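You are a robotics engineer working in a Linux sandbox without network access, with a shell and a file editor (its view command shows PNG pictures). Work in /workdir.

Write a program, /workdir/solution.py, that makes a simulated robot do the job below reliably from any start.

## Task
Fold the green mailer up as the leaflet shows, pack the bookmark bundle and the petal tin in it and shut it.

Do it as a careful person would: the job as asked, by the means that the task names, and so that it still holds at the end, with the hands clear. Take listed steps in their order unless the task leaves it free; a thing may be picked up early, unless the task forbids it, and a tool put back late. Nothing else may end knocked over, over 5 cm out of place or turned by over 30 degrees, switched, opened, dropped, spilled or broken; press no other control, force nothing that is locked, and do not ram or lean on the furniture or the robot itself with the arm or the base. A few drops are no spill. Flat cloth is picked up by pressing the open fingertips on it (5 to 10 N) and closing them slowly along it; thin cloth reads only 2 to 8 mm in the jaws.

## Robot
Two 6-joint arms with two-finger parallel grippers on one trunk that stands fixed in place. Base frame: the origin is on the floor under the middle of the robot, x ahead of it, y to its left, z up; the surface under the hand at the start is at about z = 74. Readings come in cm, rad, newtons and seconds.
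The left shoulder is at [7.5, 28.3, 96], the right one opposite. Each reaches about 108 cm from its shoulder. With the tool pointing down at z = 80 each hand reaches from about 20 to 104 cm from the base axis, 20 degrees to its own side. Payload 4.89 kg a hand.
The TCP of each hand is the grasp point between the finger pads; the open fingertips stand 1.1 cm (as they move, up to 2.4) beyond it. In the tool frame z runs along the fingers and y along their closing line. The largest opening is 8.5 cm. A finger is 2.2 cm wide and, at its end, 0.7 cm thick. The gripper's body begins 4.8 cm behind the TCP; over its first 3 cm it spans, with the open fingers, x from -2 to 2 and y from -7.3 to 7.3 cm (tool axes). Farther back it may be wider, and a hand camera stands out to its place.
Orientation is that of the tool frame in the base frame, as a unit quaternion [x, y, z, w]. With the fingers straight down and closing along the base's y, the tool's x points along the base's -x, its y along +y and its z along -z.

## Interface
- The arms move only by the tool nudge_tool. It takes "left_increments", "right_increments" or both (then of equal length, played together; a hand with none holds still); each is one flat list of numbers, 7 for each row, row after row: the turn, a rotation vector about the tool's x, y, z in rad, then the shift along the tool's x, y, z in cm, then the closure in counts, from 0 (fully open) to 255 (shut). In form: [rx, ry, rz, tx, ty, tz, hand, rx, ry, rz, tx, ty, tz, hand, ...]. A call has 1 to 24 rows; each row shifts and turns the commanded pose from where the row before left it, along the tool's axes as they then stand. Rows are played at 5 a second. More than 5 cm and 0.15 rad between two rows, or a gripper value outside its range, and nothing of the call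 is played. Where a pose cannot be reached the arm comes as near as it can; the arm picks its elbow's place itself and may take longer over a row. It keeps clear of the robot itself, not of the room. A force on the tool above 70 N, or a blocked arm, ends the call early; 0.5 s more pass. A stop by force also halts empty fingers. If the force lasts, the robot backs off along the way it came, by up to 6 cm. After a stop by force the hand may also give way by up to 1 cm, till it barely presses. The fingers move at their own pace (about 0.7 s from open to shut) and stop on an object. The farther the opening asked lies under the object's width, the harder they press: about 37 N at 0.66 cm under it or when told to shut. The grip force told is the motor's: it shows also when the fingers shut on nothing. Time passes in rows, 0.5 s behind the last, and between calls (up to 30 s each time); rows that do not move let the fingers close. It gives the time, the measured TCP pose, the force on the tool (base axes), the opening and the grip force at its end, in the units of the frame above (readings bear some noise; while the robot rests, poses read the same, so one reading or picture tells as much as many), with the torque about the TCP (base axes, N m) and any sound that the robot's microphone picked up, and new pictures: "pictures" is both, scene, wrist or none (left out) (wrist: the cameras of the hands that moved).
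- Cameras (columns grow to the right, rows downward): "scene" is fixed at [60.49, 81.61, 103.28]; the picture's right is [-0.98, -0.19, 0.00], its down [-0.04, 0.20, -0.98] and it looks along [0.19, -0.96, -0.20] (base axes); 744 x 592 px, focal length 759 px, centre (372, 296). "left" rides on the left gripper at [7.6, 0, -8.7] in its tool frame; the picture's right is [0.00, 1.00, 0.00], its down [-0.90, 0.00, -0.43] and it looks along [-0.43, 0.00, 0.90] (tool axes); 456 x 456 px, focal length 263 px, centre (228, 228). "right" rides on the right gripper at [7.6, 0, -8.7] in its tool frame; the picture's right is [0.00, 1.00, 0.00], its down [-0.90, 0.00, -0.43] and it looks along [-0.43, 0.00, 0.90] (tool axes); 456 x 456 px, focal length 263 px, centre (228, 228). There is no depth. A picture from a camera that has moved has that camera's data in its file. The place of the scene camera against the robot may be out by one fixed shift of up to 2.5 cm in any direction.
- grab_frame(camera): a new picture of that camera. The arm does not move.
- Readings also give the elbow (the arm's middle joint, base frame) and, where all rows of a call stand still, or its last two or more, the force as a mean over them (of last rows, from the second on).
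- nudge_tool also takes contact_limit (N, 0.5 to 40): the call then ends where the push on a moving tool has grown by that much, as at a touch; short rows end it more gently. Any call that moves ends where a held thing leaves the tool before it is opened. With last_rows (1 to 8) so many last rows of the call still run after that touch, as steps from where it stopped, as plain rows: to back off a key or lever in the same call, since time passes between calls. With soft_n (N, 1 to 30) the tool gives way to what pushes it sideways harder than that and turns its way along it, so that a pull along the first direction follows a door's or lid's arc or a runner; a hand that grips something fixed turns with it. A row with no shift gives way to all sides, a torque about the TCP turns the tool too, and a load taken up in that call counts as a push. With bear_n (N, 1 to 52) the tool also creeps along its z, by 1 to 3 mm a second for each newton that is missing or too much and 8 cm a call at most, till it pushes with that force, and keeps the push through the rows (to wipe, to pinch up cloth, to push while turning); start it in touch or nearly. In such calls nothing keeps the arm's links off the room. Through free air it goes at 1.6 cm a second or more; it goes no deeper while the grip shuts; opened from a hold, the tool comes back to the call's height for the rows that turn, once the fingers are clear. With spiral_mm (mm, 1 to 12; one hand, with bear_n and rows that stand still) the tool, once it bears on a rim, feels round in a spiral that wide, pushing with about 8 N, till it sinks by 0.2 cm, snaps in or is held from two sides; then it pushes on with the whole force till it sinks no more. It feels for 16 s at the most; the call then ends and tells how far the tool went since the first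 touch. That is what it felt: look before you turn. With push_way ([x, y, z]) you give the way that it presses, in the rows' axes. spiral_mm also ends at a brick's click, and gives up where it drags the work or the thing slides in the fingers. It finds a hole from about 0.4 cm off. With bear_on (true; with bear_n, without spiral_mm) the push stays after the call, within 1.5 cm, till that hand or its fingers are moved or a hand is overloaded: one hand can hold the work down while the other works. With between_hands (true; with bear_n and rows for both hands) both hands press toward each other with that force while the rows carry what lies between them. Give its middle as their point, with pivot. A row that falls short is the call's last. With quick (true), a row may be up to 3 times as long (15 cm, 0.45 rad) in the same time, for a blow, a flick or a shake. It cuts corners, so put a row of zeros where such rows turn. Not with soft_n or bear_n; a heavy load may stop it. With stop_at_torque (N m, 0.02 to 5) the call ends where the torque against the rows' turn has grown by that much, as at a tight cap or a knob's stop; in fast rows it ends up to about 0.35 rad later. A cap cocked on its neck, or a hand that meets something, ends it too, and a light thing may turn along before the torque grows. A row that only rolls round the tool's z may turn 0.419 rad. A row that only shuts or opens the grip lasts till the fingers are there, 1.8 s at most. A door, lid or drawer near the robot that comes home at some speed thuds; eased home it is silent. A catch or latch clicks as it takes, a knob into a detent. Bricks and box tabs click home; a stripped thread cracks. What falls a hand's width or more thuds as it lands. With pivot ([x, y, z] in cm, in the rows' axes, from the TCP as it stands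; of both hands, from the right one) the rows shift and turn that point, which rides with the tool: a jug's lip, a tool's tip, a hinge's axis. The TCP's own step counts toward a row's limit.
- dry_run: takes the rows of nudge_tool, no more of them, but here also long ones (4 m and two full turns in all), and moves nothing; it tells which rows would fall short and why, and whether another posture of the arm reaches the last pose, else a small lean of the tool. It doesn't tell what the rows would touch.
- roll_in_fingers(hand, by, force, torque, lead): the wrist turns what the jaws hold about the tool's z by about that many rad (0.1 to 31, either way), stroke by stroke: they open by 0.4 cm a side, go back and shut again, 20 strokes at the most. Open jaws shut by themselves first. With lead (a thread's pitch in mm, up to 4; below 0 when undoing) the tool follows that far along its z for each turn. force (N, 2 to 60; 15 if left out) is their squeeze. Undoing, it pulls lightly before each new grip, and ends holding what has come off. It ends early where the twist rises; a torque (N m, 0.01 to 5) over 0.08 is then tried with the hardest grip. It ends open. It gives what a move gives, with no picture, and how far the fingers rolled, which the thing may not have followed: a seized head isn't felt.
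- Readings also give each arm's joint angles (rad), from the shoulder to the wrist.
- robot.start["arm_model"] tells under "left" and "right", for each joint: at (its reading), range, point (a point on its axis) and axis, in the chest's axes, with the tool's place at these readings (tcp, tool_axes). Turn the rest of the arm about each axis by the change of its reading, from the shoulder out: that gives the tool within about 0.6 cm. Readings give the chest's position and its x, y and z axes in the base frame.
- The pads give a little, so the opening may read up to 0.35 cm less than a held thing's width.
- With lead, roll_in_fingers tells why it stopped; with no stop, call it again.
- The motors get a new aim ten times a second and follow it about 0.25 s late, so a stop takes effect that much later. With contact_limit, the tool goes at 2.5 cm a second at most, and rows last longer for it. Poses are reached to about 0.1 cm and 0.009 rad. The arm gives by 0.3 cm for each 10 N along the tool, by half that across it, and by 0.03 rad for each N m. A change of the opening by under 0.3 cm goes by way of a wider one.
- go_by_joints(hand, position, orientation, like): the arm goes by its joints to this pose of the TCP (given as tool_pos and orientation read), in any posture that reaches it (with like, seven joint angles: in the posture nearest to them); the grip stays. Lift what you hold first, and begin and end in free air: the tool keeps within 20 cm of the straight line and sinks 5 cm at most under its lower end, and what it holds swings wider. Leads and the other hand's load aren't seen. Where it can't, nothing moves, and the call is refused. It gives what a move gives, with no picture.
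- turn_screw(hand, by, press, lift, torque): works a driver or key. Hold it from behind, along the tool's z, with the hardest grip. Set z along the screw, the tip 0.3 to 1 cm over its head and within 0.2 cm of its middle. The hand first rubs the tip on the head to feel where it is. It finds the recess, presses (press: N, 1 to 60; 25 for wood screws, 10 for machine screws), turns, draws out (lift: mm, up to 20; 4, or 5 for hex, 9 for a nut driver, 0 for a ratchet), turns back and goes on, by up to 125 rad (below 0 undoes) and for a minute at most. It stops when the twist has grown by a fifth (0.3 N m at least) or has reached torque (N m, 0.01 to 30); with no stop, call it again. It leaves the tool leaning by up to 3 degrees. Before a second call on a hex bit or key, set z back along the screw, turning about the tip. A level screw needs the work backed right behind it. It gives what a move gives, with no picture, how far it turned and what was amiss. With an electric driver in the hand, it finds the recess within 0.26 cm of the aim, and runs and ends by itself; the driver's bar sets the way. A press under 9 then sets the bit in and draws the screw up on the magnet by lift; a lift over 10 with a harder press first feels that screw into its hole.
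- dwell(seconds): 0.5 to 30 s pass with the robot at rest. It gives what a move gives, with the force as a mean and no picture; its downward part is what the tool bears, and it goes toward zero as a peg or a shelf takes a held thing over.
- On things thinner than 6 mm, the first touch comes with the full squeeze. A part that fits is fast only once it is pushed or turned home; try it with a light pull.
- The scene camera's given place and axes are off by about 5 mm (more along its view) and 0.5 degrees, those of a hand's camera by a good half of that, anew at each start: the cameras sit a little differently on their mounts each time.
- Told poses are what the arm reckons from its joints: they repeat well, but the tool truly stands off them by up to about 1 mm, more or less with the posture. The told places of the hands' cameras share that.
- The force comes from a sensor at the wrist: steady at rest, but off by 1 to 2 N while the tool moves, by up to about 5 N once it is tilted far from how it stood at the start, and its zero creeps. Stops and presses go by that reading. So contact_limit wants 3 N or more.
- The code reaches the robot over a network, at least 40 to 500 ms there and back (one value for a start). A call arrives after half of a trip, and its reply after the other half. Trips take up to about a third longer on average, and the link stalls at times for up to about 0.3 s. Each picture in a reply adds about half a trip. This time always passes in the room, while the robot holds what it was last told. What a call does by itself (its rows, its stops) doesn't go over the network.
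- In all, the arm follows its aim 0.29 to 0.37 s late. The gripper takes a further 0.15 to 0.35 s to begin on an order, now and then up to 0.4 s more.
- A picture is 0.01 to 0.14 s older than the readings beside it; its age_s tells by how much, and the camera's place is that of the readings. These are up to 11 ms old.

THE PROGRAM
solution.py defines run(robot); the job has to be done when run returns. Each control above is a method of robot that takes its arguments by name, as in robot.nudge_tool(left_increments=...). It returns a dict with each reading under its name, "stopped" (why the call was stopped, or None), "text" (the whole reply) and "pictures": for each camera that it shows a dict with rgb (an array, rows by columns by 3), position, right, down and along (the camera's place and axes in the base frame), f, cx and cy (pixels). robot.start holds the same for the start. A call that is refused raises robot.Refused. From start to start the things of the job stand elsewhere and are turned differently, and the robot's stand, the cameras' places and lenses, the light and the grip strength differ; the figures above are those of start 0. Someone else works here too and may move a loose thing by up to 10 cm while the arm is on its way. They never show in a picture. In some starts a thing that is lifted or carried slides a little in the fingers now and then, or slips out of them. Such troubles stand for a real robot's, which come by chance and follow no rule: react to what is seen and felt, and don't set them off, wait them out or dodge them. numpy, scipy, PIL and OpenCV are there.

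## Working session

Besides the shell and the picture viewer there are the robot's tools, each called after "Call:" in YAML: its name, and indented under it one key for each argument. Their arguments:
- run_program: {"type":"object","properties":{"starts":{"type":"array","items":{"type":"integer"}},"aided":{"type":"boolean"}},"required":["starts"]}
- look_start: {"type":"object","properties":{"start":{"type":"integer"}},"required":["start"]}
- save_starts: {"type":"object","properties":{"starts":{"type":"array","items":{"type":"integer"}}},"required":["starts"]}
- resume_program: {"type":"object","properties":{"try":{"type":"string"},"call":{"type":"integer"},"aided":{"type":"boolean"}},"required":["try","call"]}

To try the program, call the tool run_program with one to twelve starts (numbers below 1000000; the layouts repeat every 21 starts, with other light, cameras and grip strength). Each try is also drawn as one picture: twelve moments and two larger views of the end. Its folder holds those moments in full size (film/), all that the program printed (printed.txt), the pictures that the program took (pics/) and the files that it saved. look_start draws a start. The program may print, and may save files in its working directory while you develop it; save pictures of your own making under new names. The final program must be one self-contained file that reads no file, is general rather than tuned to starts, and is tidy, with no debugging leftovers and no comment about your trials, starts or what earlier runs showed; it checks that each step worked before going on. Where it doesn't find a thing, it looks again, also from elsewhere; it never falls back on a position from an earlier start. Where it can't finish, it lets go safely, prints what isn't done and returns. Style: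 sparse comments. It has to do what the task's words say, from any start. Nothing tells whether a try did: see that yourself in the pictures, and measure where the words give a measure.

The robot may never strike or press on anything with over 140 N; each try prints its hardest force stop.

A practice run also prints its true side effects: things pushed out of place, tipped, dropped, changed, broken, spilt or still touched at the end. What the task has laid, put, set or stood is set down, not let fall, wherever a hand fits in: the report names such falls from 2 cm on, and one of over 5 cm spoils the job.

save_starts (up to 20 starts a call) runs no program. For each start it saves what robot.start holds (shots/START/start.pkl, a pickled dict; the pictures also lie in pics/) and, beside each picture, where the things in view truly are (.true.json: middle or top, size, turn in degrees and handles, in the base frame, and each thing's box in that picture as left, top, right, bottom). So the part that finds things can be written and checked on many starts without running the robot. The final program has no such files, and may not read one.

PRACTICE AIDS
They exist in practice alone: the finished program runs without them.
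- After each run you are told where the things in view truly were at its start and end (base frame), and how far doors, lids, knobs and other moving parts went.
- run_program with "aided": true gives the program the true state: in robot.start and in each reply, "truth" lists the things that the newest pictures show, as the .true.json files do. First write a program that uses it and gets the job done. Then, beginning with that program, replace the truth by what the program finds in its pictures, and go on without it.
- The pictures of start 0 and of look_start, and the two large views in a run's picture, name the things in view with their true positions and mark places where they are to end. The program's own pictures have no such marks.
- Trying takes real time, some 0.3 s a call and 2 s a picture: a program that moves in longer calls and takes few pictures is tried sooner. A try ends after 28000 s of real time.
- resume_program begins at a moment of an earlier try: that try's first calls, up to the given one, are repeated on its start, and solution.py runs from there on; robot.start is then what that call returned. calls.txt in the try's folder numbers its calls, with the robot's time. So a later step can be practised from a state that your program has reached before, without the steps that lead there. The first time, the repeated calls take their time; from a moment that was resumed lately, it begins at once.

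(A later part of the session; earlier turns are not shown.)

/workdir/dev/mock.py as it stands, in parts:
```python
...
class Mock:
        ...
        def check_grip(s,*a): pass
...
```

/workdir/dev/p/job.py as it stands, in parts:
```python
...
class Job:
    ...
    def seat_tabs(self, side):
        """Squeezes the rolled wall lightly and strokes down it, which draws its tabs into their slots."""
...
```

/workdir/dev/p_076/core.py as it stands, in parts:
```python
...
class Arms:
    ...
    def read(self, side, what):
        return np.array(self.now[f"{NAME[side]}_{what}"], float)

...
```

```bash
cd /workdir; dev/logs 079 . 200
```

```text
== 079_start260
#141 408s roll_side 9 r* F[-2 2 3] g0.96 l F[-2 -5 23] g0.28 M 68.7 6.9 -88 F=88 B=82 Rt=66 Ri=114
#143 410s seat_tabs 4 r* F[-3 -2 4] g0.92 l F[-2 -4 22] g0.32 M 68.7 6.9 -89 F=88 B=82 Rt=66 Ri=114
#145 412s seat_tabs 6 r* F[-4 0 2] g0.96 l F[-2 -3 24] g0.32 M 68.7 6.9 -89 F=88 B=82 Rt=66 Ri=114
#147 415s seat_tabs 7 r* F[0 -1 18] g0.96 l F[-1 -3 24] g0.32 M 68.7 6.9 -89 F=88 B=82 Rt=67 Ri=113
#149 418s seat_tabs 8 r* F[-2 1 0] g1.96 l F[-2 -4 23] g0.32 M 68.7 6.9 -89 F=88 B=82 Rt=62 Ri=112
#151 422s bend_top 2 r* F[2 1 0] g6.20 l F[-1 -3 22] g0.28 M 68.7 6.9 -89 F=88 B=82 Ro=83 Rt=37 Ri=67
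 #152 NOTE stopped in row 5 (right hand): the held thing left the tool
#154 426s bend_top 3 r* F[3 2 0] g1.40 l F[-3 0 12] g0.28 M 68.7 6.9 -89 F=88 B=82 Ro=86 Rt=36 Ri=67
#156 430s bend_top 4 r* F[6 -3 33] g1.80 l F[-3 2 10] g0.28 M 68.7 6.9 -89 F=88 B=82 Rt=75 Ri=85
#158 432s bend_top 5 r* F[2 3 0] g3.04 l F[-3 -1 12] g0.28 M 68.8 6.9 -88 F=88 B=82 Ro=83 Rt=47 Ri=76
#160 437s roll_side 9 r* F[-2 1 1] g0.96 l F[-2 1 12] g0.28 M 68.7 6.8 -89 F=88 B=82 Rt=64 Ri=116
#162 439s seat_tabs 4 r* F[-1 0 1] g0.92 l F[-1 0 11] g0.28 M 68.7 6.8 -89 F=88 B=82 Rt=64 Ri=116
#164 442s seat_tabs 6 r* F[0 -1 0] g0.96 l F[-1 0 12] g0.28 M 68.7 6.8 -89 F=88 B=82 Rt=64 Ri=116
#166 444s seat_tabs 7 r* F[1 -2 16] g0.96 l F[-1 1 10] g0.28 M 68.7 6.8 -89 F=88 B=82 Rt=65 Ri=115
#168 447s seat_tabs 8 r* F[-1 0 1] g1.96 l F[-1 0 11] g0.28 M 68.7 6.8 -89 F=88 B=82 Rt=63 Ri=111
#170 451s bend_top 2 r* F[2 2 0] g6.16 l F[-1 0 12] g0.28 M 68.7 6.8 0.1 -89 t1 | F=88 B=82 Ro=83 Rt=39 Ri=69
#172 454s bend_top 3 r* F[2 2 -2] g1.56 l F[2 -1 11] g0.32 M 68.7 6.7 0.4 -89 t2 | F=87 B=82 Ro=85 Rt=36 Ri=97
#174 457s bend_top 4 r* F[8 -2 33] g1.84 l F[3 0 11] g0.28 M 68.7 6.7 -89 F=87 B=82 Rt=70
#176 459s bend_top 5 r* F[3 2 1] g3.04 l F[2 -1 10] g0.28 M 68.8 6.7 0.1 -89 t1 | F=87 B=82 Ro=85 Rt=43 Ri=80
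#178 463s roll_side 9 r* F[-1 -1 5] g0.96 l F[-1 -1 11] g0.28 M 68.8 6.8 -88 F=87 B=82 Rt=61 Ri=118
#180 465s seat_tabs 4 r* F[-2 -1 6] g0.92 l F[0 -1 11] g0.28 M 68.8 6.8 -88 F=87 B=82 Rt=62 Ri=118
#182 469s seat_tabs 6 r* F[-1 2 0] g0.92 l F[0 -2 12] g0.28 M 68.7 6.8 -89 F=87 B=82 Rt=62 Ri=118
#184 471s seat_tabs 7 r* F[-1 1 16] g0.96 l F[0 -1 12] g0.28 M 68.7 6.8 -89 F=87 B=82 Rt=64 Ri=116
#186 474s seat_tabs 8 r* F[-1 1 0] g1.96 l F[0 -1 9] g0.28 M 68.8 6.8 -89 F=87 B=82 Rt=63 Ri=112
#188 478s bend_top 2 r* F[2 2 0] g7.56 l F[-1 0 12] g0.28 M 68.8 6.8 -88 F=87 B=82 Ro=78 Rt=30 Ri=70
#190 481s bend_top 3 r* F[3 2 -1] g1.44 l F[0 0 13] g0.32 M 68.8 6.8 0.2 -88 t1 | F=87 B=82 Ro=86 Rt=37 Ri=72
 #191 NOTE stopped in row 1 (right hand): the held thing left the tool
#193 485s bend_top 4 r* F[7 -3 33] g1.84 l F[-1 4 8] g0.28 M 68.8 6.8 -88 F=87 B=82 Rt=75 Ri=87
#195 487s bend_top 5 r* F[3 1 0] g3.04 l F[-1 1 7] g0.28 M 68.8 6.8 -88 F=87 B=82 Ro=85 Rt=46 Ri=78
#200 495s _rs M 68.7 6.6 -88 F=74 Rfe=84 Rbe=85 Ro=52 Rt=41 Ri=70 Lfe=86 Lbe=85 B=66 | err -0.03 0.08 0.0 
#220 565s square_walls M 68.8 6.6 -88 F=88 B=87 Rfe=85 | err 0.02 0.08 -0.2 Lfe-3
#222 572s bend_top 2 r* F[2 2 1] g6.16 l F[2 -2 13] g0.32 M 68.8 6.6 -88 F=88 Ro=84 Rt=38 Ri=70 B=88
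#224 574s bend_top 3 r* F[2 2 0] g1.44 l F[0 -2 12] g0.32 M 68.8 6.6 -88 F=87 Ro=87 Rt=39 Ri=71 B=87
#226 578s bend_top 4 r* F[5 -2 28] g1.84 l F[1 0 12] g0.32 M 68.9 6.6 -88 F=87 Ri=74 B=89
#228 581s bend_top 5 r* F[3 1 0] g3.04 l F[-1 -1 12] g0.32 M 68.9 6.7 -88 F=87 Ro=83 Rt=51 Ri=71 B=88
#230 585s roll_side 9 r* F[-2 0 4] g0.96 l F[1 -1 14] g0.32 M 68.9 6.7 -88 F=87 Rt=70 Ri=110 B=89
#232 588s seat_tabs 4 r* F[-2 0 7] g0.92 l F[1 -2 14] g0.32 M 68.9 6.7 -88 F=87 Rt=70 Ri=110 B=89
#234 590s seat_tabs 6 r* F[0 2 1] g0.92 l F[0 -2 14] g0.32 M 68.9 6.7 -88 F=87 Rt=69 Ri=111 B=88
#236 593s seat_tabs 7 r* F[-1 0 18] g0.96 l F[0 -1 12] g0.32 M 68.9 6.7 -88 F=87 Rt=75 Ri=105 B=89
#238 596s seat_tabs 8 r* F[0 1 0] g1.96 l F[0 -2 15] g0.32 M 68.9 6.7 -88 F=87 Rt=75 Ri=104 B=89
#240 600s bend_top 2 r* F[1 1 0] g6.16 l F[0 -1 13] g0.32 M 68.9 6.7 -88 F=87 Rt=75 Ri=104 B=88
#242 604s bend_top 3 r* F[1 2 1] g1.40 l F[0 -1 14] g0.32 M 68.9 6.7 -88 F=87 Rt=74 Ri=105 B=88
 #243 NOTE heard: click, click
#244 606s bend_top 4 r* F[5 -2 30] g1.80 l F[0 2 11] g0.32 M 68.9 6.7 -88 F=87 Ri=93 B=88
#246 609s bend_top 5 r* F[2 2 0] g3.00 l F[0 -1 14] g0.32 M 68.9 6.7 -88 F=87 Rt=87 B=88
#249 614s roll_side 16 r* F[0 1 0] l F[1 0 11] g0.32 M 68.9 6.7 -88 F=87 Rt=87 B=88
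#251 616s roll_side 16 r* F[-1 -3 27] l F[1 0 13] g0.32 M 68.9 6.7 -88 F=87 B=88
#253 620s roll_side 17 r* F[0 0 0] l F[0 -1 11] g0.32 M 68.9 6.7 -88 F=87 B=88
#257 626s roll_first M 69.0 6.6 -88 F=87 Lfe=86 Lbe=85 B=87 | err -0.05 0.11 0.7 
#268 663s roll_side 9 r F[-1 2 10] g0.96 l* F[4 -3 10] g1.40 M 69.1 6.7 -88 F=87 Lt=71 Li=103 B=88
#270 665s seat_tabs 4 r F[-1 2 10] g0.96 l* F[1 -2 8] g0.92 M 69.1 6.7 -88 F=87 Lt=71 Li=110 B=88
#272 667s seat_tabs 6 r F[-1 -1 10] g0.96 l* F[0 -1 0] g0.92 M 69.1 6.7 -88 F=87 Lt=71 Li=109 B=88
 #273 NOTE heard: click, click
#274 670s seat_tabs 7 r F[-1 2 7] g0.96 l* F[-1 -1 18] g0.96 M 69.1 6.7 -88 F=87 Lt=81 Li=99 B=88
#276 672s seat_tabs 8 r F[0 -3 11] g0.96 l* F[0 0 0] g1.96 M 69.1 6.7 -88 F=87 B=87 Lt=81 Li=98
#279 677s roll_side 16 r F[-1 2 8] g0.96 l* F[0 0 0] M 69.1 6.7 -88 F=87 Lt=81 Li=98 B=88
#281 679s roll_side 16 r F[-1 4 8] g0.96 l* F[0 -6 31] M 69.1 6.7 -88 F=87 Lt=94 Li=86 B=88
#283 683s roll_side 17 r F[0 -1 9] g0.96 l* F[1 0 0] M 69.1 6.7 -88 F=87 Li=86 B=88
#287 689s roll_second M 69.1 6.7 -88 Li=86 B=87 | err 0.01 0.09 0.5 Lo+3 Lt-3 Li+3
#287 689s TROUBLE Trouble('x') _rs:1628 < run:1618
```

```bash
cd /workdir/dev; ./mk final; awk 'length>120{print FILENAME": "FNR}' ../solution.py; python3 -m pyflakes ../solution.py 2>&1 | head -5; timeout 500 python3 mock.py 0 11 4 | grep -v -E ' card [01]\.[0-9]$|push_front|push_back:(7|8|9|10|11)|r low|blank|carry|draw|square_walls' | head -20; rm -rf p_080; cp -r p p_080; wc -l ../solution.py
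```

```text
python3.13: No module named pyflakes
TROUBLE roll the side walls over the ears the right wall doesn't latch
layout 4 calls 372 time 871
1511 ../solution.py
```

```bash
cd /workdir/dev; cat mock.py
```

```text
"""offline robot: follows the rows by IK, tells reach, wrist and clearance"""
import numpy as np, pickle, sys, importlib.util
from scipy.spatial.transform import Rotation as Rot
S=pickle.load(open('/workdir/shots/4/start.pkl','rb'))
def fk(h,q):
    m=S['arm_model'][h]; R=np.eye(3); t=np.zeros(3); J=[]
    for i in range(7):
        if i==2: continue
        ax=np.array(m['axis'][i]); ax=ax/np.linalg.norm(ax); pt=np.array(m['point'][i])
        J.append((R@ax,R@pt+t)); Ri=Rot.from_rotvec(ax*(q[len(J)-1]-m['at'][i])).as_matrix()
        t=t+R@(pt-Ri@pt); R=R@Ri
    p=R@np.array(m['tcp'])+t
    Jm=np.array([np.r_[np.cross(a,p-o),a*20] for a,o in J]).T
    return p+[0,0,96],R@np.array(m['tool_axes']).T,Jm,[o+[0,0,96] for a,o in J]
def ik(h,q,p,R):
    rg=np.array([r for i,r in enumerate(S['arm_model'][h]['range']) if i!=2])
    for _ in range(25):
        pp,RR,J,_=fk(h,q); e=np.r_[p-pp,20*Rot.from_matrix(R@RR.T).as_rotvec()]
        if np.linalg.norm(e)<.01: break
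        d=np.linalg.solve(J.T@J+.5*np.eye(6),J.T@e); q=np.clip(q+d/max(1,np.abs(d).max()/.3),rg[:,0],rg[:,1])
    return q,np.linalg.norm(e)
def wrist_low(h,q):
    p,R,J,O=fk(h,q); return min(O[3][2],(p-24.2*R[:,2])[2])-74
def arm_y(h,q):
    p,R,J,O=fk(h,q); m=S['arm_model'][h]; a=J[3:,1]/20; a2=J[3:,4]/20
    def cyl(c,ax,l,r): return c[1]-l*abs(ax[1])-r*np.sqrt(max(0,1-ax[1]**2))
    return min(cyl(O[3],a,5.5,4.2),cyl(O[2],a,6.5,5.8),cyl(O[4],a2,5.5,4.0),cyl(p-24.2*R[:,2],R[:,2],5.5,4.0))
def boxpts(x,y,s,d=.7):
    g=[np.linspace(a,b,max(2,int((b-a)/d)+2)) for a,b in (x,y,s)]
    P=np.stack(np.meshgrid(*g,indexing='ij'),-1); m=np.ones(P.shape[:3],bool); m[1:-1,1:-1,1:-1]=False
    return P[m]
def handpts(gap):
    """points (x,y,s behind the shut tip); second result: which are the fingertips"""
    s0=5.69-np.sqrt(5.715**2-(gap/2-.55)**2); g=gap/2; out=[]
    for sg in (-1,1):
        out+=[boxpts((-1.1,1.1),(g,g+.65),(s0,s0+3.7),.4)*[1,sg,1],boxpts((-1.1,1.1),(g+.65,g+1.25),(s0+.65,s0+3.7),.4)*[1,sg,1]]
        k=6.1+1.2*min(1,gap/6)
        for t in np.linspace(0,1,8):
            y=g+2.6+t*(k-g-2.6); s=s0+4.6+t*4.1
            out.append(boxpts((-1.35-.35*t,1.35+.35*t),(y-1.5,y),(s-.4,s+.4))*[1,sg,1])
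        out.append(boxpts((-1.7,1.7),(1,k),(s0+8.7,11.5),1)*[1,sg,1])
    a=np.linspace(0,6.28,24)
    for s in np.arange(9,31,1.): out.append(np.c_[np.cos(a),np.sin(a),0*a]*(3.75 if s>=12 else 2)+[0,0,s])
    out+=[boxpts((6.2,9.3),(-1.6,1.6),(10.8,14.2),1),boxpts((-5.8,-3.3),(-2,2),(10.3,14.3),1)]
    P=np.vstack(out); return P,P[:,2]<s0+2
def world(tcp,R,gap):
    P,tip=handpts(gap); return tcp+(P*[1,1,-1]+[0,0,2.4])@R.T,tip
from scipy.spatial import cKDTree
import os
DBG=[int(v) for v in os.environ.get("DBG","").split()]
class Mock:
    class Refused(Exception): pass
    def __init__(s,box):
        s.box=box; s.q={h:np.array([v for i,v in enumerate(S['arm_model'][h]['at']) if i!=2]) for h in('left','right')}
        s.P={h:fk(h,s.q[h])[:2] for h in s.q}; s.g={h:8.53 for h in s.q}; s.n=0; s.t=0; s.start=s.reply(); s.start['arm_model']=S['arm_model']; s.job=None; s.hold=0; s.trav={}; s.z={}
    def reply(s):
        r={'stopped':None,'text':'','time_s':s.t,'pictures':{},'truth':[dict(name='green mailer',centre=[s.box[0],s.box[1],74.1],yaw=s.box[2],tilt=0)]}
        for h in s.q: r.update({h+'_tool_pos':s.P[h][0],h+'_orientation':Rot.from_matrix(s.P[h][1]).as_quat(),h+'_wrist_force':np.zeros(3),h+'_finger_gap':s.g[h]})
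        return r
    def grab_frame(s,**k): s.n+=1; return s.reply()
    def dwell(s,**k): s.n+=1; return s.reply()
    def nudge_tool(s,**k):
        s.n+=1; rows={h:np.reshape(k[h+'_increments'],(-1,7)) for h in s.q if h+'_increments' in k}; n=len(next(iter(rows.values()))); s.t+=n/5+.7
        hh=lo=s5=wz=cd=wy=lf=q3=99; err=q6=0; tips=[]
        f=sys._getframe(1); names=[]
        while f:
            if f.f_code.co_filename.endswith('solution.py'): names.append((f.f_code.co_name,f.f_lineno-f.f_code.co_firstlineno))
            f=f.f_back
        trav=any(a=='travel' for a,b in names); watch=[h for h in rows if trav or s.trav.get(h)]
        for h in rows: s.trav[h]=trav
        for i in range(n):
            for h in rows:
                r=rows[h][i]; assert np.linalg.norm(r[:3])<=.15 and np.linalg.norm(r[3:6])<=5,r
                p,R=s.P[h]; s.P[h]=(p+R@r[3:6],R@Rot.from_rotvec(r[:3]).as_matrix()); s.g[h]=max(8.53*(1-r[6]/255),s.hold)
                s.q[h],e=ik(h,s.q[h],*s.P[h]); err=max(err,e); s5=min(s5,abs(np.sin(s.q[h][4]))); q6=max(q6,abs(s.q[h][5])); q3=min(q3,s.q[h][2]); wz=min(wz,wrist_low(h,s.q[h]))
            E=s.job.edge if s.job else None; turned=E and abs(E.yaw+90)>5
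            if 'right' in rows and not turned: wy=min(wy,arm_y('right',s.q['right']))
            if 'right' in rows and turned: wy=min(wy,-10-max(E.local(o)[0] for o in fk('right',s.q['right'])[3])+0)
            if s.n in DBG: print(s.n,i,round(arm_y('right',s.q['right']),1),[(h,np.degrees(s.q[h]).round(),s.P[h][0].round(1)) for h in rows])
            W={h:world(*s.P[h],s.g[h]) for h in s.q}
            hh=min(hh,cKDTree(W['left'][0][::3]).query(W['right'][0][::3],distance_upper_bound=8)[0].min())
            for h in rows if E else ():
                L=E.local(W[h][0]); lf=min(lf,np.maximum.reduce([np.abs(L[:,0])-23,(44+.5*L[:,2]-L[:,1])*.9,L[:,2]-32]).min())
            for h in rows: lo=min(lo,W[h][0][~W[h][1],2].min()-74)
            for h in rows if E else ():
                Q=W[h][0][W[h][1]]; Q=Q[E.local(Q)[:,1]>-.3]; z=Q[:,2].min()-74 if len(Q) else 99
                if z<.55 and s.z.get(h,99)-z>.04: tips.append('%s:%.2f(v%.0f)'%(h[0],z,5*min(9,s.z.get(h,99)-z)))
                s.z[h]=z
            if s.job and s.job.box:
                for h in watch:
                    for name,(R,t) in s.job.box.frames().items():
                        L=(W[h][0]-t)@R; cd=min(cd,np.hypot(np.maximum(s.m.PANELS[name].outside(L),0),L[:,2]-.15).min())
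        bad=[t for t,c in (('WALL %.1f'%wy,wy<float(os.environ.get('WALL',-56.5))),('IK %.1f'%err,err>.1),('elbow %.0f'%np.degrees(q3),q3<.45),('leaflet %.1f'%lf,lf<3),('hands %.1f'%hh,hh<3),('low %.1f'%lo,lo<.8),('card %.1f'%cd,cd<2),('wrist %.1f'%wz,wz<10),('sing %.2f'%s5,s5<.3),('q6 %.0f'%np.degrees(q6),q6>2.95)) if c]
        if tips and os.environ.get('TIPS'): bad=['TIP']+tips
        if bad and not getattr(s,'quiet',0): print('  call',s.n,'<'.join('%s:%d'%x for x in names if x[0] not in('g','play','move','work','do','run','<lambda>','insist')),'+'.join(h[0] for h in rows),*bad)
        return s.reply()
EDGE={2:65,10:64.5,12:64.5,16:65}
def go(layout,until=99,first=0):
    import json
    sp=importlib.util.spec_from_file_location('sol','/workdir/solution.py'); m=importlib.util.module_from_spec(sp); sp.loader.exec_module(m)
    T={x['name']:x for x in json.load(open(f'/workdir/shots/{layout}/pics/000_scene.true.json'))['things']}
    for k in('left','right'): T.update({x['name']:x for x in json.load(open(f'/workdir/shots/{layout}/pics/000_{k}.true.json'))['things']})
    r=Mock([0,0,0]); r.m=m
    class J(m.Job):
        def views(s,poses): s.travel(poses); r.t+=.5*len(poses); return []
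        def survey(s):
            sv=s.survey_views(); next(sv)
            if os.environ.get('SURVEY'): list(sv)
            t=T['green mailer']; s.box=m.Mailer(*t['centre'][:2],t['yaw'])
            s.edge=m.Place(EDGE.get(layout,59.5),0,-90) if layout!=7 else m.Place(42.4,-42.1,-134.8); s.extent=((-50,68) if layout in(3,6,8,10,12,13,15,16,20) else (-60,58)) if layout!=7 else(-70,49)
            if os.environ.get('SHORT'): s.extent=(-50,68)
            for k in ('BD','BY'):
                if k in os.environ: setattr(m,k,float(os.environ[k]))
            if 'BX' in os.environ: m.BETWEEN_ARMS[0]=float(os.environ['BX'])
            s.share_out_work()
            for th in(s.bundle,s.tin): th.place=m.Place(*T[th.name]['centre'][:2],T[th.name]['yaw'])
        def look_at_blank(s): s.views_of_box(m.NAME,50); r.quiet or print('   blank',s.box.o[:2].round(),round(s.box.yaw))
        def check_grip(s,*a): pass
        def pick(s,thing): r.hold=thing.width; return m.Job.pick(s,thing)
        def carry(s,thing,*a): p=thing.place.o[:2].round(); m.Job.carry(s,thing,*a); r.hold=0; r.quiet or print('   carry',thing.name,p,thing.place.o[:2].round())
        def draw_near(s,*a): r.quiet or print('   draw',a[1:]); m.Job.draw_near(s,*a)
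    m.fit=m.measure=lambda b,*a,**k:b
    m.confirmed=lambda *a,**k:True
    m.find_thing=lambda th,v,z=74:th.place if z==74 else j.box
    it=iter([True,False]); m.stands_out=lambda *a:next(it)
    j=J(r); r.job=j
    try:
        for i,(w,f) in enumerate(j.steps()[:until]):
            r.quiet=i<first; f()
    except m.Trouble as t: print('TROUBLE',w,t)
    print('layout',layout,'calls',r.n,'time %.0f'%r.t)
if __name__=='__main__':
    import os; os.chdir('/workdir/tmp')
    for l in sys.argv[3:]: go(int(l),int(sys.argv[2]),int(sys.argv[1]))
```

```bash
cd /workdir/dev; python3 - <<'E'
s=open('mock.py').read()
s=s.replace("        def check_grip(s,*a): pass\n","        def check_grip(s,*a): pass\n        def seat_tabs(s,side):\n            m.Job.seat_tabs(s,side); s.ns=getattr(s,'ns',0)+1; s.arms.clicks+=s.ns%int(os.environ.get('EVERY',1))==0\n")
open('mock.py','w').write(s)
E
F=' card [01]\.[0-9]$|push_front|push_back:(7|8|9|10|11)|r low|blank|carry|draw|square_walls'
(timeout 500 python3 mock.py 0 11 4 | grep -v -E "$F" | head -20) & (EVERY=4 timeout 500 python3 mock.py 6 7 7 | grep -v -E "$F" | head -20) & (EVERY=4 timeout 500 python3 mock.py 6 7 2 | grep -v -E "$F" | head -20); wait
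```

```text
layout 4 calls 214 time 581
  call 98 travel:6<views_of_box:2<look:4<pull:10<tow:14<square_up:1<roll_first:1<roll_sides:2 l+r hands 2.8
layout 7 calls 258 time 657
layout 2 calls 258 time 635
```

Call:
run_program:
  starts: [273,277,278,279,281,282,283,284,287,290,291,292]

```text
start 273: the program ran to its end; ended at 723 s after 239 calls; force stops 0; side effects: none; picture: runs/080_start273/film.png
truly, at the start (base frame, cm): green mailer middle [78.6, 5.4, 74.1], turned -137.0 degrees; bookmark bundle middle [74.5, 26.1, 74.8], turned -166.0 degrees; green mailer inside top [78.8, 5.1, 74.3], turned -137.0 degrees; petal tin middle [86.8, -25.2, 74.9], turned -115.0 degrees; green mailer right front ear middle [64.4, 3.9, 74.1], turned to -0.0 degrees (shut 90.0, open 0.0); green mailer front wall middle [72.8, 11.7, 74.1], turned to 0.0 degrees (shut 90.0, open 0.0); green mailer right inner wall middle [64.8, -7.2, 74.1], turned to 0.0 degrees (shut 90.0, open 0.0); green mailer right back ear middle [75.8, -8.5, 74.1], turned to 0.0 degrees (shut 90.0, open 0.0); green mailer right lid wing middle [82.5, -14.1, 74.1], turned to 0.0 degrees (shut 90.0, open 0.0); green mailer right wall top middle [67.2, -5.0, 74.1], turned to 0.0 degrees (shut 90.0, open 0.0); green mailer left front ear middle [81.3, 19.4, 74.1], turned to -0.0 degrees (shut 90.0, open 0.0); green mailer right outer wall middle [69.5, -2.9, 74.1], turned to -0.0 degrees (shut 90.0, open 0.0); green mailer left outer wall middle [87.6, 13.7, 74.1], turned to -0.0 degrees (shut 90.0, open 0.0); green mailer lid middle [90.0, -7.1, 74.1], turned to -0.0 degrees (shut 90.0, open 0.0); green mailer back wall middle [84.4, -0.9, 74.1], turned to -0.0 degrees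 (shut 90.0, open 0.0)
truly, at the end (base frame, cm): green mailer middle [69.8, 7.1, 74.1], turned -85.0 degrees; green mailer lid middle [70.2, 7.2, 80.0], turned to 91.7 degrees (shut 90.0, open 0.0); green mailer tuck flap middle [64.6, 6.7, 77.5], turned to 86.9 degrees (shut 90.0, open 0.0); green mailer right wall top middle [70.6, -1.9, 80.0], turned to 87.5 degrees (shut 90.0, open 0.0); green mailer left wall top middle [69.1, 16.1, 79.9], turned to 91.3 degrees (shut 90.0, open 0.0); green mailer front wall middle [64.0, 6.7, 77.0], turned to 85.0 degrees (shut 90.0, open 0.0); green mailer right lid wing middle [70.8, -1.0, 77.9], turned to 89.7 degrees (shut 90.0, open 0.0); green mailer left lid wing middle [69.4, 15.3, 77.9], turned to 90.3 degrees (shut 90.0, open 0.0); green mailer right front ear middle [67.2, -2.1, 77.1], turned to 89.4 degrees (shut 90.0, open 0.0); green mailer left front ear middle [65.7, 15.8, 77.1], turned to 89.4 degrees (shut 90.0, open 0.0); green mailer right inner wall middle [70.5, -1.5, 77.1], turned to 91.8 degrees (shut 90.0, open 0.0); green mailer left inner wall middle [69.1, 15.8, 77.1], turned to 88.0 degrees (shut 90.0, open 0.0); green mailer back wall middle [75.6, 7.6, 77.1], turned to 87.8 degrees (shut 90.0, open 0.0); green mailer right outer wall middle [70.6, -2.2, 77.1], turned to 89.5 degrees (shut 90.0, open 0.0); green mailer left outer wall middle [69.1, 16.5, 77.1], turned to 89.5 degrees (shut 90.0, open 0.0)
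truly, parts that move: green mailer right front ear turns from 90 (shut) to 0 (open) degrees: -0 at the start, -1.7 to 166.6 on the way, 89.4 at the end; green mailer front wall turns from 90 (shut) to 0 (open) degrees: 0 at the start, 0 to 135.2 on the way, 85 at the end; green mailer right inner wall turns from 90 (shut) to 0 (open) degrees: 0 at the start, 0 to 109.9 on the way, 91.8 at the end; green mailer right back ear turns from 90 (shut) to 0 (open) degrees: 0 at the start, -2.5 to 160.4 on the way, 89.5 at the end; green mailer right lid wing turns from 90 (shut) to 0 (open) degrees: 0 at the start, 0 to 170.6 on the way, 89.7 at the end; green mailer right wall top turns from 90 (shut) to 0 (open) degrees: 0 at the start, 0 to 98.1 on the way, 87.5 at the end; green mailer left front ear turns from 90 (shut) to 0 (open) degrees: -0 at the start, -1.7 to 161.1 on the way, 89.4 at the end; green mailer right outer wall turns from 90 (shut) to 0 (open) degrees: -0 at the start, -0 to 90.4 on the way, 89.5 at the end

start 277: the program ran to its end; ended at 743 s after 280 calls; force stops 0; side effects: none; picture: runs/080_start277/film.png
truly, at the start (base frame, cm): green mailer middle [71.0, -3.9, 74.1], turned -75.0 degrees; bookmark bundle middle [91.1, 27.3, 74.8], turned -129.0 degrees; green mailer inside top [71.4, -3.8, 74.3], turned -75.0 degrees; petal tin middle [95.1, -18.8, 74.9], turned -4.0 degrees; green mailer right inner wall middle [75.9, -21.9, 74.1], turned to 0.0 degrees (shut 90.0, open 0.0); green mailer right wall top middle [75.0, -18.9, 74.1], turned to 0.0 degrees (shut 90.0, open 0.0); green mailer left inner wall middle [66.1, 14.1, 74.1], turned to 0.0 degrees (shut 90.0, open 0.0); green mailer right front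 ear middle [65.9, -17.2, 74.1], turned to -0.0 degrees (shut 90.0, open 0.0); green mailer right outer wall middle [74.2, -15.7, 74.1], turned to -0.0 degrees (shut 90.0, open 0.0); green mailer left wall top middle [66.9, 11.0, 74.1], turned to 0.0 degrees (shut 90.0, open 0.0); green mailer left outer wall middle [67.7, 7.9, 74.1], turned to -0.0 degrees (shut 90.0, open 0.0); green mailer right back ear middle [82.1, -12.8, 74.1], turned to 0.0 degrees (shut 90.0, open 0.0); green mailer left front ear middle [59.8, 4.9, 74.1], turned to -0.0 degrees (shut 90.0, open 0.0); green mailer left back ear middle [76.1, 9.4, 74.1], turned to 0.0 degrees (shut 90.0, open 0.0); green mailer front wall middle [62.7, -6.2, 74.1], turned to 0.0 degrees (shut 90.0, open 0.0); green mailer right lid wing middle [90.1, -9.4, 74.1], turned to 0.0 degrees (shut 90.0, open 0.0)
truly, at the end (base frame, cm): green mailer middle [67.7, 6.6, 74.1], turned -89.0 degrees; green mailer lid middle [68.1, 6.6, 80.0], turned to 92.1 degrees (shut 90.0, open 0.0); green mailer left wall top middle [67.6, 15.6, 79.9], turned to 91.4 degrees (shut 90.0, open 0.0); green mailer tuck flap middle [62.5, 6.5, 77.4], turned to 86.6 degrees (shut 90.0, open 0.0); green mailer right wall top middle [67.9, -2.4, 79.9], turned to 90.8 degrees (shut 90.0, open 0.0); green mailer front wall middle [61.9, 6.5, 77.0], turned to 85.7 degrees (shut 90.0, open 0.0); green mailer left lid wing middle [67.9, 14.9, 77.8], turned to 89.1 degrees (shut 90.0, open 0.0); green mailer right lid wing middle [68.2, -1.6, 77.8], turned to 88.8 degrees (shut 90.0, open 0.0); green mailer left front ear middle [64.2, 15.6, 77.1], turned to 89.5 degrees (shut 90.0, open 0.0); green mailer left inner wall middle [67.6, 15.3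, 77.1], turned to 87.9 degrees (shut 90.0, open 0.0); green mailer right front ear middle [64.5, -2.4, 77.1], turned to 89.5 degrees (shut 90.0, open 0.0); green mailer back wall middle [73.5, 6.7, 77.1], turned to 87.8 degrees (shut 90.0, open 0.0); green mailer right inner wall middle [67.9, -2.0, 77.1], turned to 88.5 degrees (shut 90.0, open 0.0); green mailer left outer wall middle [67.6, 16.0, 77.1], turned to 89.5 degrees (shut 90.0, open 0.0); green mailer right outer wall middle [67.9, -2.7, 77.1], turned to 89.5 degrees (shut 90.0, open 0.0)
truly, parts that move: green mailer right inner wall turns from 90 (shut) to 0 (open) degrees: 0 at the start, 0 to 108.2 on the way, 88.5 at the end; green mailer right wall top turns from 90 (shut) to 0 (open) degrees: 0 at the start, 0 to 98.2 on the way, 90.8 at the end; green mailer left inner wall turns from 90 (shut) to 0 (open) degrees: 0 at the start, 0 to 109.6 on the way, 87.9 at the end; green mailer right front ear turns from 90 (shut) to 0 (open) degrees: -0 at the start, -5.6 to 156.7 on the way, 89.5 at the end; green mailer right outer wall turns from 90 (shut) to 0 (open) degrees: -0 at the start, -0 to 90.4 on the way, 89.5 at the end; green mailer left wall top turns from 90 (shut) to 0 (open) degrees: 0 at the start, 0 to 98.9 on the way, 91.4 at the end; green mailer left outer wall turns from 90 (shut) to 0 (open) degrees: -0 at the start, -0 to 90.4 on the way, 89.5 at the end; green mailer right back ear turns from 90 (shut) to 0 (open) degrees: 0 at the start, -4 to 166.4 on the way, 89.5 at the end

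start 278: the program ran to its end; ended at 779 s after 285 calls; force stops 0; side effects: none; picture: runs/080_start278/film.png
truly, at the start (base frame, cm): green mailer middle [70.3, 6.1, 74.1], turned -74.0 degrees; bookmark bundle middle [74.0, 38.2, 74.8], turned 67.0 degrees; green mailer inside top [70.7, 6.2, 74.3], turned -74.0 degrees; petal tin middle [73.2, -31.2, 74.9], turned 110.0 degrees; green mailer left inner wall middle [65.2, 24.0, 74.1], turned to 0.0 degrees (shut 90.0, open 0.0); green mailer left wall top middle [66.1, 21.0, 74.1], turned to 0.0 degrees (shut 90.0, open 0.0); green mailer left outer wall middle [67.0, 17.9, 74.1], turned to -0.0 degrees (shut 90.0, open 0.0); green mailer right inner wall middle [75.4, -11.9, 74.1], turned to 0.0 degrees (shut 90.0, open 0.0); green mailer left back ear middle [75.3, 19.4, 74.1], turned to 0.0 degrees (shut 90.0, open 0.0); green mailer right wall top middle [74.6, -8.8, 74.1], turned to 0.0 degrees (shut 90.0, open 0.0); green mailer left front ear middle [59.1, 14.8, 74.1], turned to -0.0 degrees (shut 90.0, open 0.0); green mailer right front ear middle [65.4, -7.3, 74.1], turned to -0.0 degrees (shut 90.0, open 0.0); green mailer right outer wall middle [73.7, -5.7, 74.1], turned to -0.0 degrees (shut 90.0, open 0.0); green mailer left lid wing middle [83.9, 20.7, 74.1], turned to 0.0 degrees (shut 90.0, open 0.0); green mailer right back ear middle [81.6, -2.7, 74.1], turned to 0.0 degrees (shut 90.0, open 0.0); green mailer back wall middle [78.6, 8.4, 74.1], turned to -0.0 degrees (shut 90.0, open 0.0)
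truly, at the end (base frame, cm): green mailer middle [70.1, 6.2, 74.1], turned -89.0 degrees; green mailer lid middle [70.8, 6.3, 79.9], turned to 95.9 degrees (shut 90.0, open 0.0); green mailer right wall top middle [70.3, -2.8, 80.0], turned to 90.1 degrees (shut 90.0, open 0.0); green mailer tuck flap middle [65.0, 6.1, 77.3], turned to 82.6 degrees (shut 90.0, open 0.0); green mailer left wall top middle [69.9, 15.3, 79.9], turned to 91.5 degrees (shut 90.0, open 0.0); green mailer front wall middle [64.3, 6.1, 77.0], turned to 86.8 degrees (shut 90.0, open 0.0); green mailer right lid wing middle [70.9, -2.0, 77.8], turned to 89.4 degrees (shut 90.0, open 0.0); green mailer left lid wing middle [70.5, 14.5, 77.8], turned to 89.8 degrees (shut 90.0, open 0.0); green mailer right front ear middle [67.0, -2.9, 77.1], turned to 89.5 degrees (shut 90.0, open 0.0); green mailer left front ear middle [66.5, 15.2, 77.1], turned to 89.5 degrees (shut 90.0, open 0.0); green mailer right inner wall middle [70.3, -2.4, 77.1], turned to 89.2 degrees (shut 90.0, open 0.0); green mailer left inner wall middle [69.9, 14.9, 77.1], turned to 87.8 degrees (shut 90.0, open 0.0); green mailer back wall middle [76.0, 6.4, 77.1], turned to 84.4 degrees (shut 90.0, open 0.0); green mailer right outer wall middle [70.3, -3.1, 77.1], turned to 89.5 degrees (shut 90.0, open 0.0); green mailer left outer wall middle [69.9, 15.6, 77.1], turned to 89.5 degrees (shut 90.0, open 0.0); green mailer left back ear middle [73.3, 15.3, 77.1], turned to 89.4 degrees (shut 90.0, open 0.0)
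truly, parts that move: green mailer left inner wall turns from 90 (shut) to 0 (open) degrees: 0 at the start, 0 to 109.2 on the way, 87.8 at the end; green mailer left wall top turns from 90 (shut) to 0 (open) degrees: 0 at the start, 0 to 97.9 on the way, 91.5 at the end; green mailer left outer wall turns from 90 (shut) to 0 (open) degrees: -0 at the start, -0 to 90.4 on the way, 89.5 at the end; green mailer right inner wall turns from 90 (shut) to 0 (open) degrees: 0 at the start, 0 to 109.3 on the way, 89.2 at the end; green mailer left back ear turns from 90 (shut) to 0 (open) degrees: 0 at the start, -2.2 to 166.1 on the way, 89.4 at the end; green mailer right wall top turns from 90 (shut) to 0 (open) degrees: 0 at the start, 0 to 97.8 on the way, 90.1 at the end; green mailer left front ear turns from 90 (shut) to 0 (open) degrees: -0 at the start, -0.9 to 159.4 on the way, 89.5 at the end; green mailer right front ear turns from 90 (shut) to 0 (open) degrees: -0 at the start, -0.9 to 170.6 on the way, 89.5 at the end

start 279: the program ran to its end; ended at 715 s after 257 calls; force stops 0; side effects: none; picture: runs/080_start279/film.png
truly, at the start (base frame, cm): green mailer middle [86.9, -10.1, 74.1], turned 126.0 degrees; bookmark bundle middle [84.9, 19.0, 74.8], turned -160.0 degrees; green mailer inside top [86.6, -10.3, 74.3], turned 126.0 degrees; petal tin middle [77.1, -38.5, 74.9], turned -7.0 degrees; green mailer tuck flap middle [66.6, -24.7, 74.1], turned to -0.0 degrees (shut 90.0, open 0.0); green mailer lid middle [73.1, -20.0, 74.1], turned to -0.0 degrees (shut 90.0, open 0.0); green mailer right inner wall middle [76.0, 5.1, 74.1], turned to 0.0 degrees (shut 90.0, open 0.0); green mailer left lid wing middle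 [79.1, -28.4, 74.1], turned to 0.0 degrees (shut 90.0, open 0.0); green mailer right wall top middle [77.9, 2.5, 74.1], turned to 0.0 degrees (shut 90.0, open 0.0); green mailer right lid wing middle [67.0, -11.6, 74.1], turned to 0.0 degrees (shut 90.0, open 0.0); green mailer right back ear middle [73.4, -5.7, 74.1], turned to 0.0 degrees (shut 90.0, open 0.0); green mailer right outer wall middle [79.8, -0.2, 74.1], turned to -0.0 degrees (shut 90.0, open 0.0); green mailer back wall middle [80.0, -15.1, 74.1], turned to -0.0 degrees (shut 90.0, open 0.0); green mailer left back ear middle [86.8, -24.3, 74.1], turned to 0.0 degrees (shut 90.0, open 0.0); green mailer right front ear middle [87.1, 4.1, 74.1], turned to -0.0 degrees (shut 90.0, open 0.0)
truly, at the end (base frame, cm): green mailer middle [69.8, 6.3, 74.1], turned -89.0 degrees; green mailer lid middle [70.3, 6.3, 80.0], turned to 92.6 degrees (shut 90.0, open 0.0); green mailer tuck flap middle [64.6, 6.3, 77.5], turned to 85.7 degrees (shut 90.0, open 0.0); green mailer right wall top middle [69.9, -2.7, 80.0], turned to 90.3 degrees (shut 90.0, open 0.0); green mailer left wall top middle [69.7, 15.3, 79.9], turned to 92.6 degrees (shut 90.0, open 0.0); green mailer front wall middle [63.9, 6.2, 77.0], turned to 84.8 degrees (shut 90.0, open 0.0); green mailer right lid wing middle [70.3, -1.9, 77.9], turned to 89.5 degrees (shut 90.0, open 0.0); green mailer left lid wing middle [70.1, 14.5, 77.9], turned to 89.9 degrees (shut 90.0, open 0.0); green mailer right front ear middle [66.5, -2.7, 77.1], turned to 89.4 degrees (shut 90.0, open 0.0); green mailer left front ear middle [66.3, 15.3, 77.1], turned to 89.4 degrees (shut 90.0, open 0.0); green mailer right inner wall middle [69.9, -2.3, 77.1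], turned to 89.0 degrees (shut 90.0, open 0.0); green mailer left inner wall middle [69.7, 15.0, 77.1], turned to 86.7 degrees (shut 90.0, open 0.0); green mailer back wall middle [75.6, 6.4, 77.1], turned to 86.6 degrees (shut 90.0, open 0.0); green mailer right outer wall middle [69.9, -3.0, 77.1], turned to 89.5 degrees (shut 90.0, open 0.0); green mailer left outer wall middle [69.7, 15.7, 77.1], turned to 89.5 degrees (shut 90.0, open 0.0)
truly, parts that move: green mailer tuck flap turns from 90 (shut) to 0 (open) degrees: -0 at the start, -0 to 103.1 on the way, 85.7 at the end; green mailer lid turns from 90 (shut) to 0 (open) degrees: -0 at the start, -5.7 to 92.6 on the way, 92.6 at the end; green mailer right inner wall turns from 90 (shut) to 0 (open) degrees: 0 at the start, 0 to 106.8 on the way, 89 at the end; green mailer left lid wing turns from 90 (shut) to 0 (open) degrees: 0 at the start, 0 to 172 on the way, 89.9 at the end; green mailer right wall top turns from 90 (shut) to 0 (open) degrees: 0 at the start, -0.1 to 98.1 on the way, 90.3 at the end; green mailer right lid wing turns from 90 (shut) to 0 (open) degrees: 0 at the start, 0 to 172 on the way, 89.5 at the end; green mailer right back ear turns from 90 (shut) to 0 (open) degrees: 0 at the start, -3.3 to 162 on the way, 89.5 at the end; green mailer right outer wall turns from 90 (shut) to 0 (open) degrees: -0 at the start, -0 to 90.4 on the way, 89.5 at the end

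start 281: the program ran to its end; ended at 660 s after 237 calls; force stops 0; side effects: none; picture: runs/080_start281/film.png
truly, at the start (base frame, cm): green mailer middle [73.6, -9.5, 74.1], turned -124.0 degrees; bookmark bundle middle [81.2, 25.7, 74.8], turned -36.0 degrees; green mailer inside top [73.9, -9.7, 74.3], turned -124.0 degrees; petal tin middle [67.9, -37.8, 74.9], turned 56.0 degrees; green mailer right inner wall middle [63.3, -25.0, 74.1], turned to 0.0 degrees (shut 90.0, open 0.0); green mailer right wall top middle [65.0, -22.4, 74.1], turned to 0.0 degrees (shut 90.0, open 0.0); green mailer right outer wall middle [66.8, -19.7, 74.1], turned to -0.0 degrees (shut 90.0, open 0.0); green mailer right front ear middle [60.2, -14.4, 74.1], turned to -0.0 degrees (shut 90.0, open 0.0); green mailer right back ear middle [74.2, -23.7, 74.1], turned to 0.0 degrees (shut 90.0, open 0.0); green mailer right lid wing middle [82.1, -27.5, 74.1], turned to 0.0 degrees (shut 90.0, open 0.0); green mailer left front ear middle [72.9, 4.8, 74.1], turned to -0.0 degrees (shut 90.0, open 0.0); green mailer front wall middle [66.5, -4.8, 74.1], turned to 0.0 degrees (shut 90.0, open 0.0); green mailer back wall middle [80.7, -14.2, 74.1], turned to -0.0 degrees (shut 90.0, open 0.0); green mailer left outer wall middle [80.3, 0.7, 74.1], turned to -0.0 degrees (shut 90.0, open 0.0); green mailer left wall top middle [82.1, 3.4, 74.1], turned to 0.0 degrees (shut 90.0, open 0.0); green mailer lid middle [87.7, -18.8, 74.1], turned to -0.0 degrees (shut 90.0, open 0.0)
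truly, at the end (base frame, cm): green mailer middle [69.4, 6.9, 74.1], turned -88.0 degrees; green mailer lid middle [69.9, 6.9, 79.9], turned to 93.9 degrees (shut 90.0, open 0.0); green mailer right wall top middle [69.7, -2.1, 80.0], turned to 90.1 degrees (shut 90.0, open 0.0); green mailer left wall top middle [69.1, 15.9, 79.9], turned to 91.6 degrees (shut 90.0, open 0.0); green mailer tuck flap middle [64.2, 6.7, 77.3], turned to 84.6 degrees (shut 90.0, open 0.0); green mailer front wall middle [63.5, 6.7, 77.0], turned to 85.3 degrees (shut 90.0, open 0.0); green mailer left lid wing middle [69.5, 15.1, 77.8], turned to 89.8 degrees (shut 90.0, open 0.0); green mailer right lid wing middle [70.1, -1.3, 77.8], turned to 89.0 degrees (shut 90.0, open 0.0); green mailer left front ear middle [65.7, 15.8, 77.1], turned to 89.4 degrees (shut 90.0, open 0.0); green mailer right front ear middle [66.3, -2.2, 77.1], turned to 89.4 degrees (shut 90.0, open 0.0); green mailer right inner wall middle [69.7, -1.7, 77.1], turned to 89.2 degrees (shut 90.0, open 0.0); green mailer left inner wall middle [69.1, 15.5, 77.1], turned to 87.7 degrees (shut 90.0, open 0.0); green mailer back wall middle [75.2, 7.1, 77.1], turned to 86.4 degrees (shut 90.0, open 0.0); green mailer left outer wall middle [69.0, 16.2, 77.1], turned to 89.5 degrees (shut 90.0, open 0.0); green mailer right outer wall middle [69.7, -2.5, 77.1], turned to 89.5 degrees (shut 90.0, open 0.0)
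truly, parts that move: green mailer right inner wall turns from 90 (shut) to 0 (open) degrees: 0 at the start, -0.2 to 109.8 on the way, 89.2 at the end; green mailer right wall top turns from 90 (shut) to 0 (open) degrees: 0 at the start, -0.2 to 98.7 on the way, 90.1 at the end; green mailer right outer wall turns from 90 (shut) to 0 (open) degrees: -0 at the start, -0 to 90.4 on the way, 89.5 at the end; green mailer right front ear turns from 90 (shut) to 0 (open) degrees: -0 at the start, -3.1 to 162.7 on the way, 89.4 at the end; green mailer right back ear turns from 90 (shut) to 0 (open) degrees: 0 at the start, -2.3 to 161.2 on the way, 89.5 at the end; green mailer right lid wing turns from 90 (shut) to 0 (open) degrees: 0 at the start, 0 to 170.9 on the way, 89 at the end; green mailer left front ear turns from 90 (shut) to 0 (open) degrees: -0 at the start, -3.1 to 164.7 on the way, 89.4 at the end; green mailer front wall turns from 90 (shut) to 0 (open) degrees: 0 at the start, -0.3 to 136.1 on the way, 85.3 at the end

start 282: the program ran to its end; ended at 752 s after 276 calls; force stops 0; side effects: none; picture: runs/080_start282/film.png
truly, at the start (base frame, cm): green mailer middle [77.0, 7.1, 74.1], turned -64.0 degrees; bookmark bundle middle [69.4, 30.4, 74.8], turned 18.0 degrees; green mailer inside top [77.4, 7.2, 74.3], turned -64.0 degrees; petal tin middle [76.3, -25.9, 74.9], turned 119.0 degrees; green mailer left inner wall middle [68.8, 23.8, 74.1], turned to 0.0 degrees (shut 90.0, open 0.0); green mailer left wall top middle [70.2, 21.0, 74.1], turned to 0.0 degrees (shut 90.0, open 0.0); green mailer left outer wall middle [71.6, 18.1, 74.1], turned to -0.0 degrees (shut 90.0, open 0.0); green mailer right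 front ear middle [74.5, -7.0, 74.1], turned to -0.0 degrees (shut 90.0, open 0.0); green mailer left front ear middle [64.4, 13.6, 74.1], turned to -0.0 degrees (shut 90.0, open 0.0); green mailer front wall middle [69.4, 3.3, 74.1], turned to 0.0 degrees (shut 90.0, open 0.0); green mailer left back ear middle [79.5, 21.1, 74.1], turned to 0.0 degrees (shut 90.0, open 0.0); green mailer right outer wall middle [82.4, -3.9, 74.1], turned to -0.0 degrees (shut 90.0, open 0.0); green mailer right wall top middle [83.9, -6.8, 74.1], turned to 0.0 degrees (shut 90.0, open 0.0); green mailer right inner wall middle [85.3, -9.7, 74.1], turned to 0.0 degrees (shut 90.0, open 0.0); green mailer left lid wing middle [87.7, 23.9, 74.1], turned to 0.0 degrees (shut 90.0, open 0.0)
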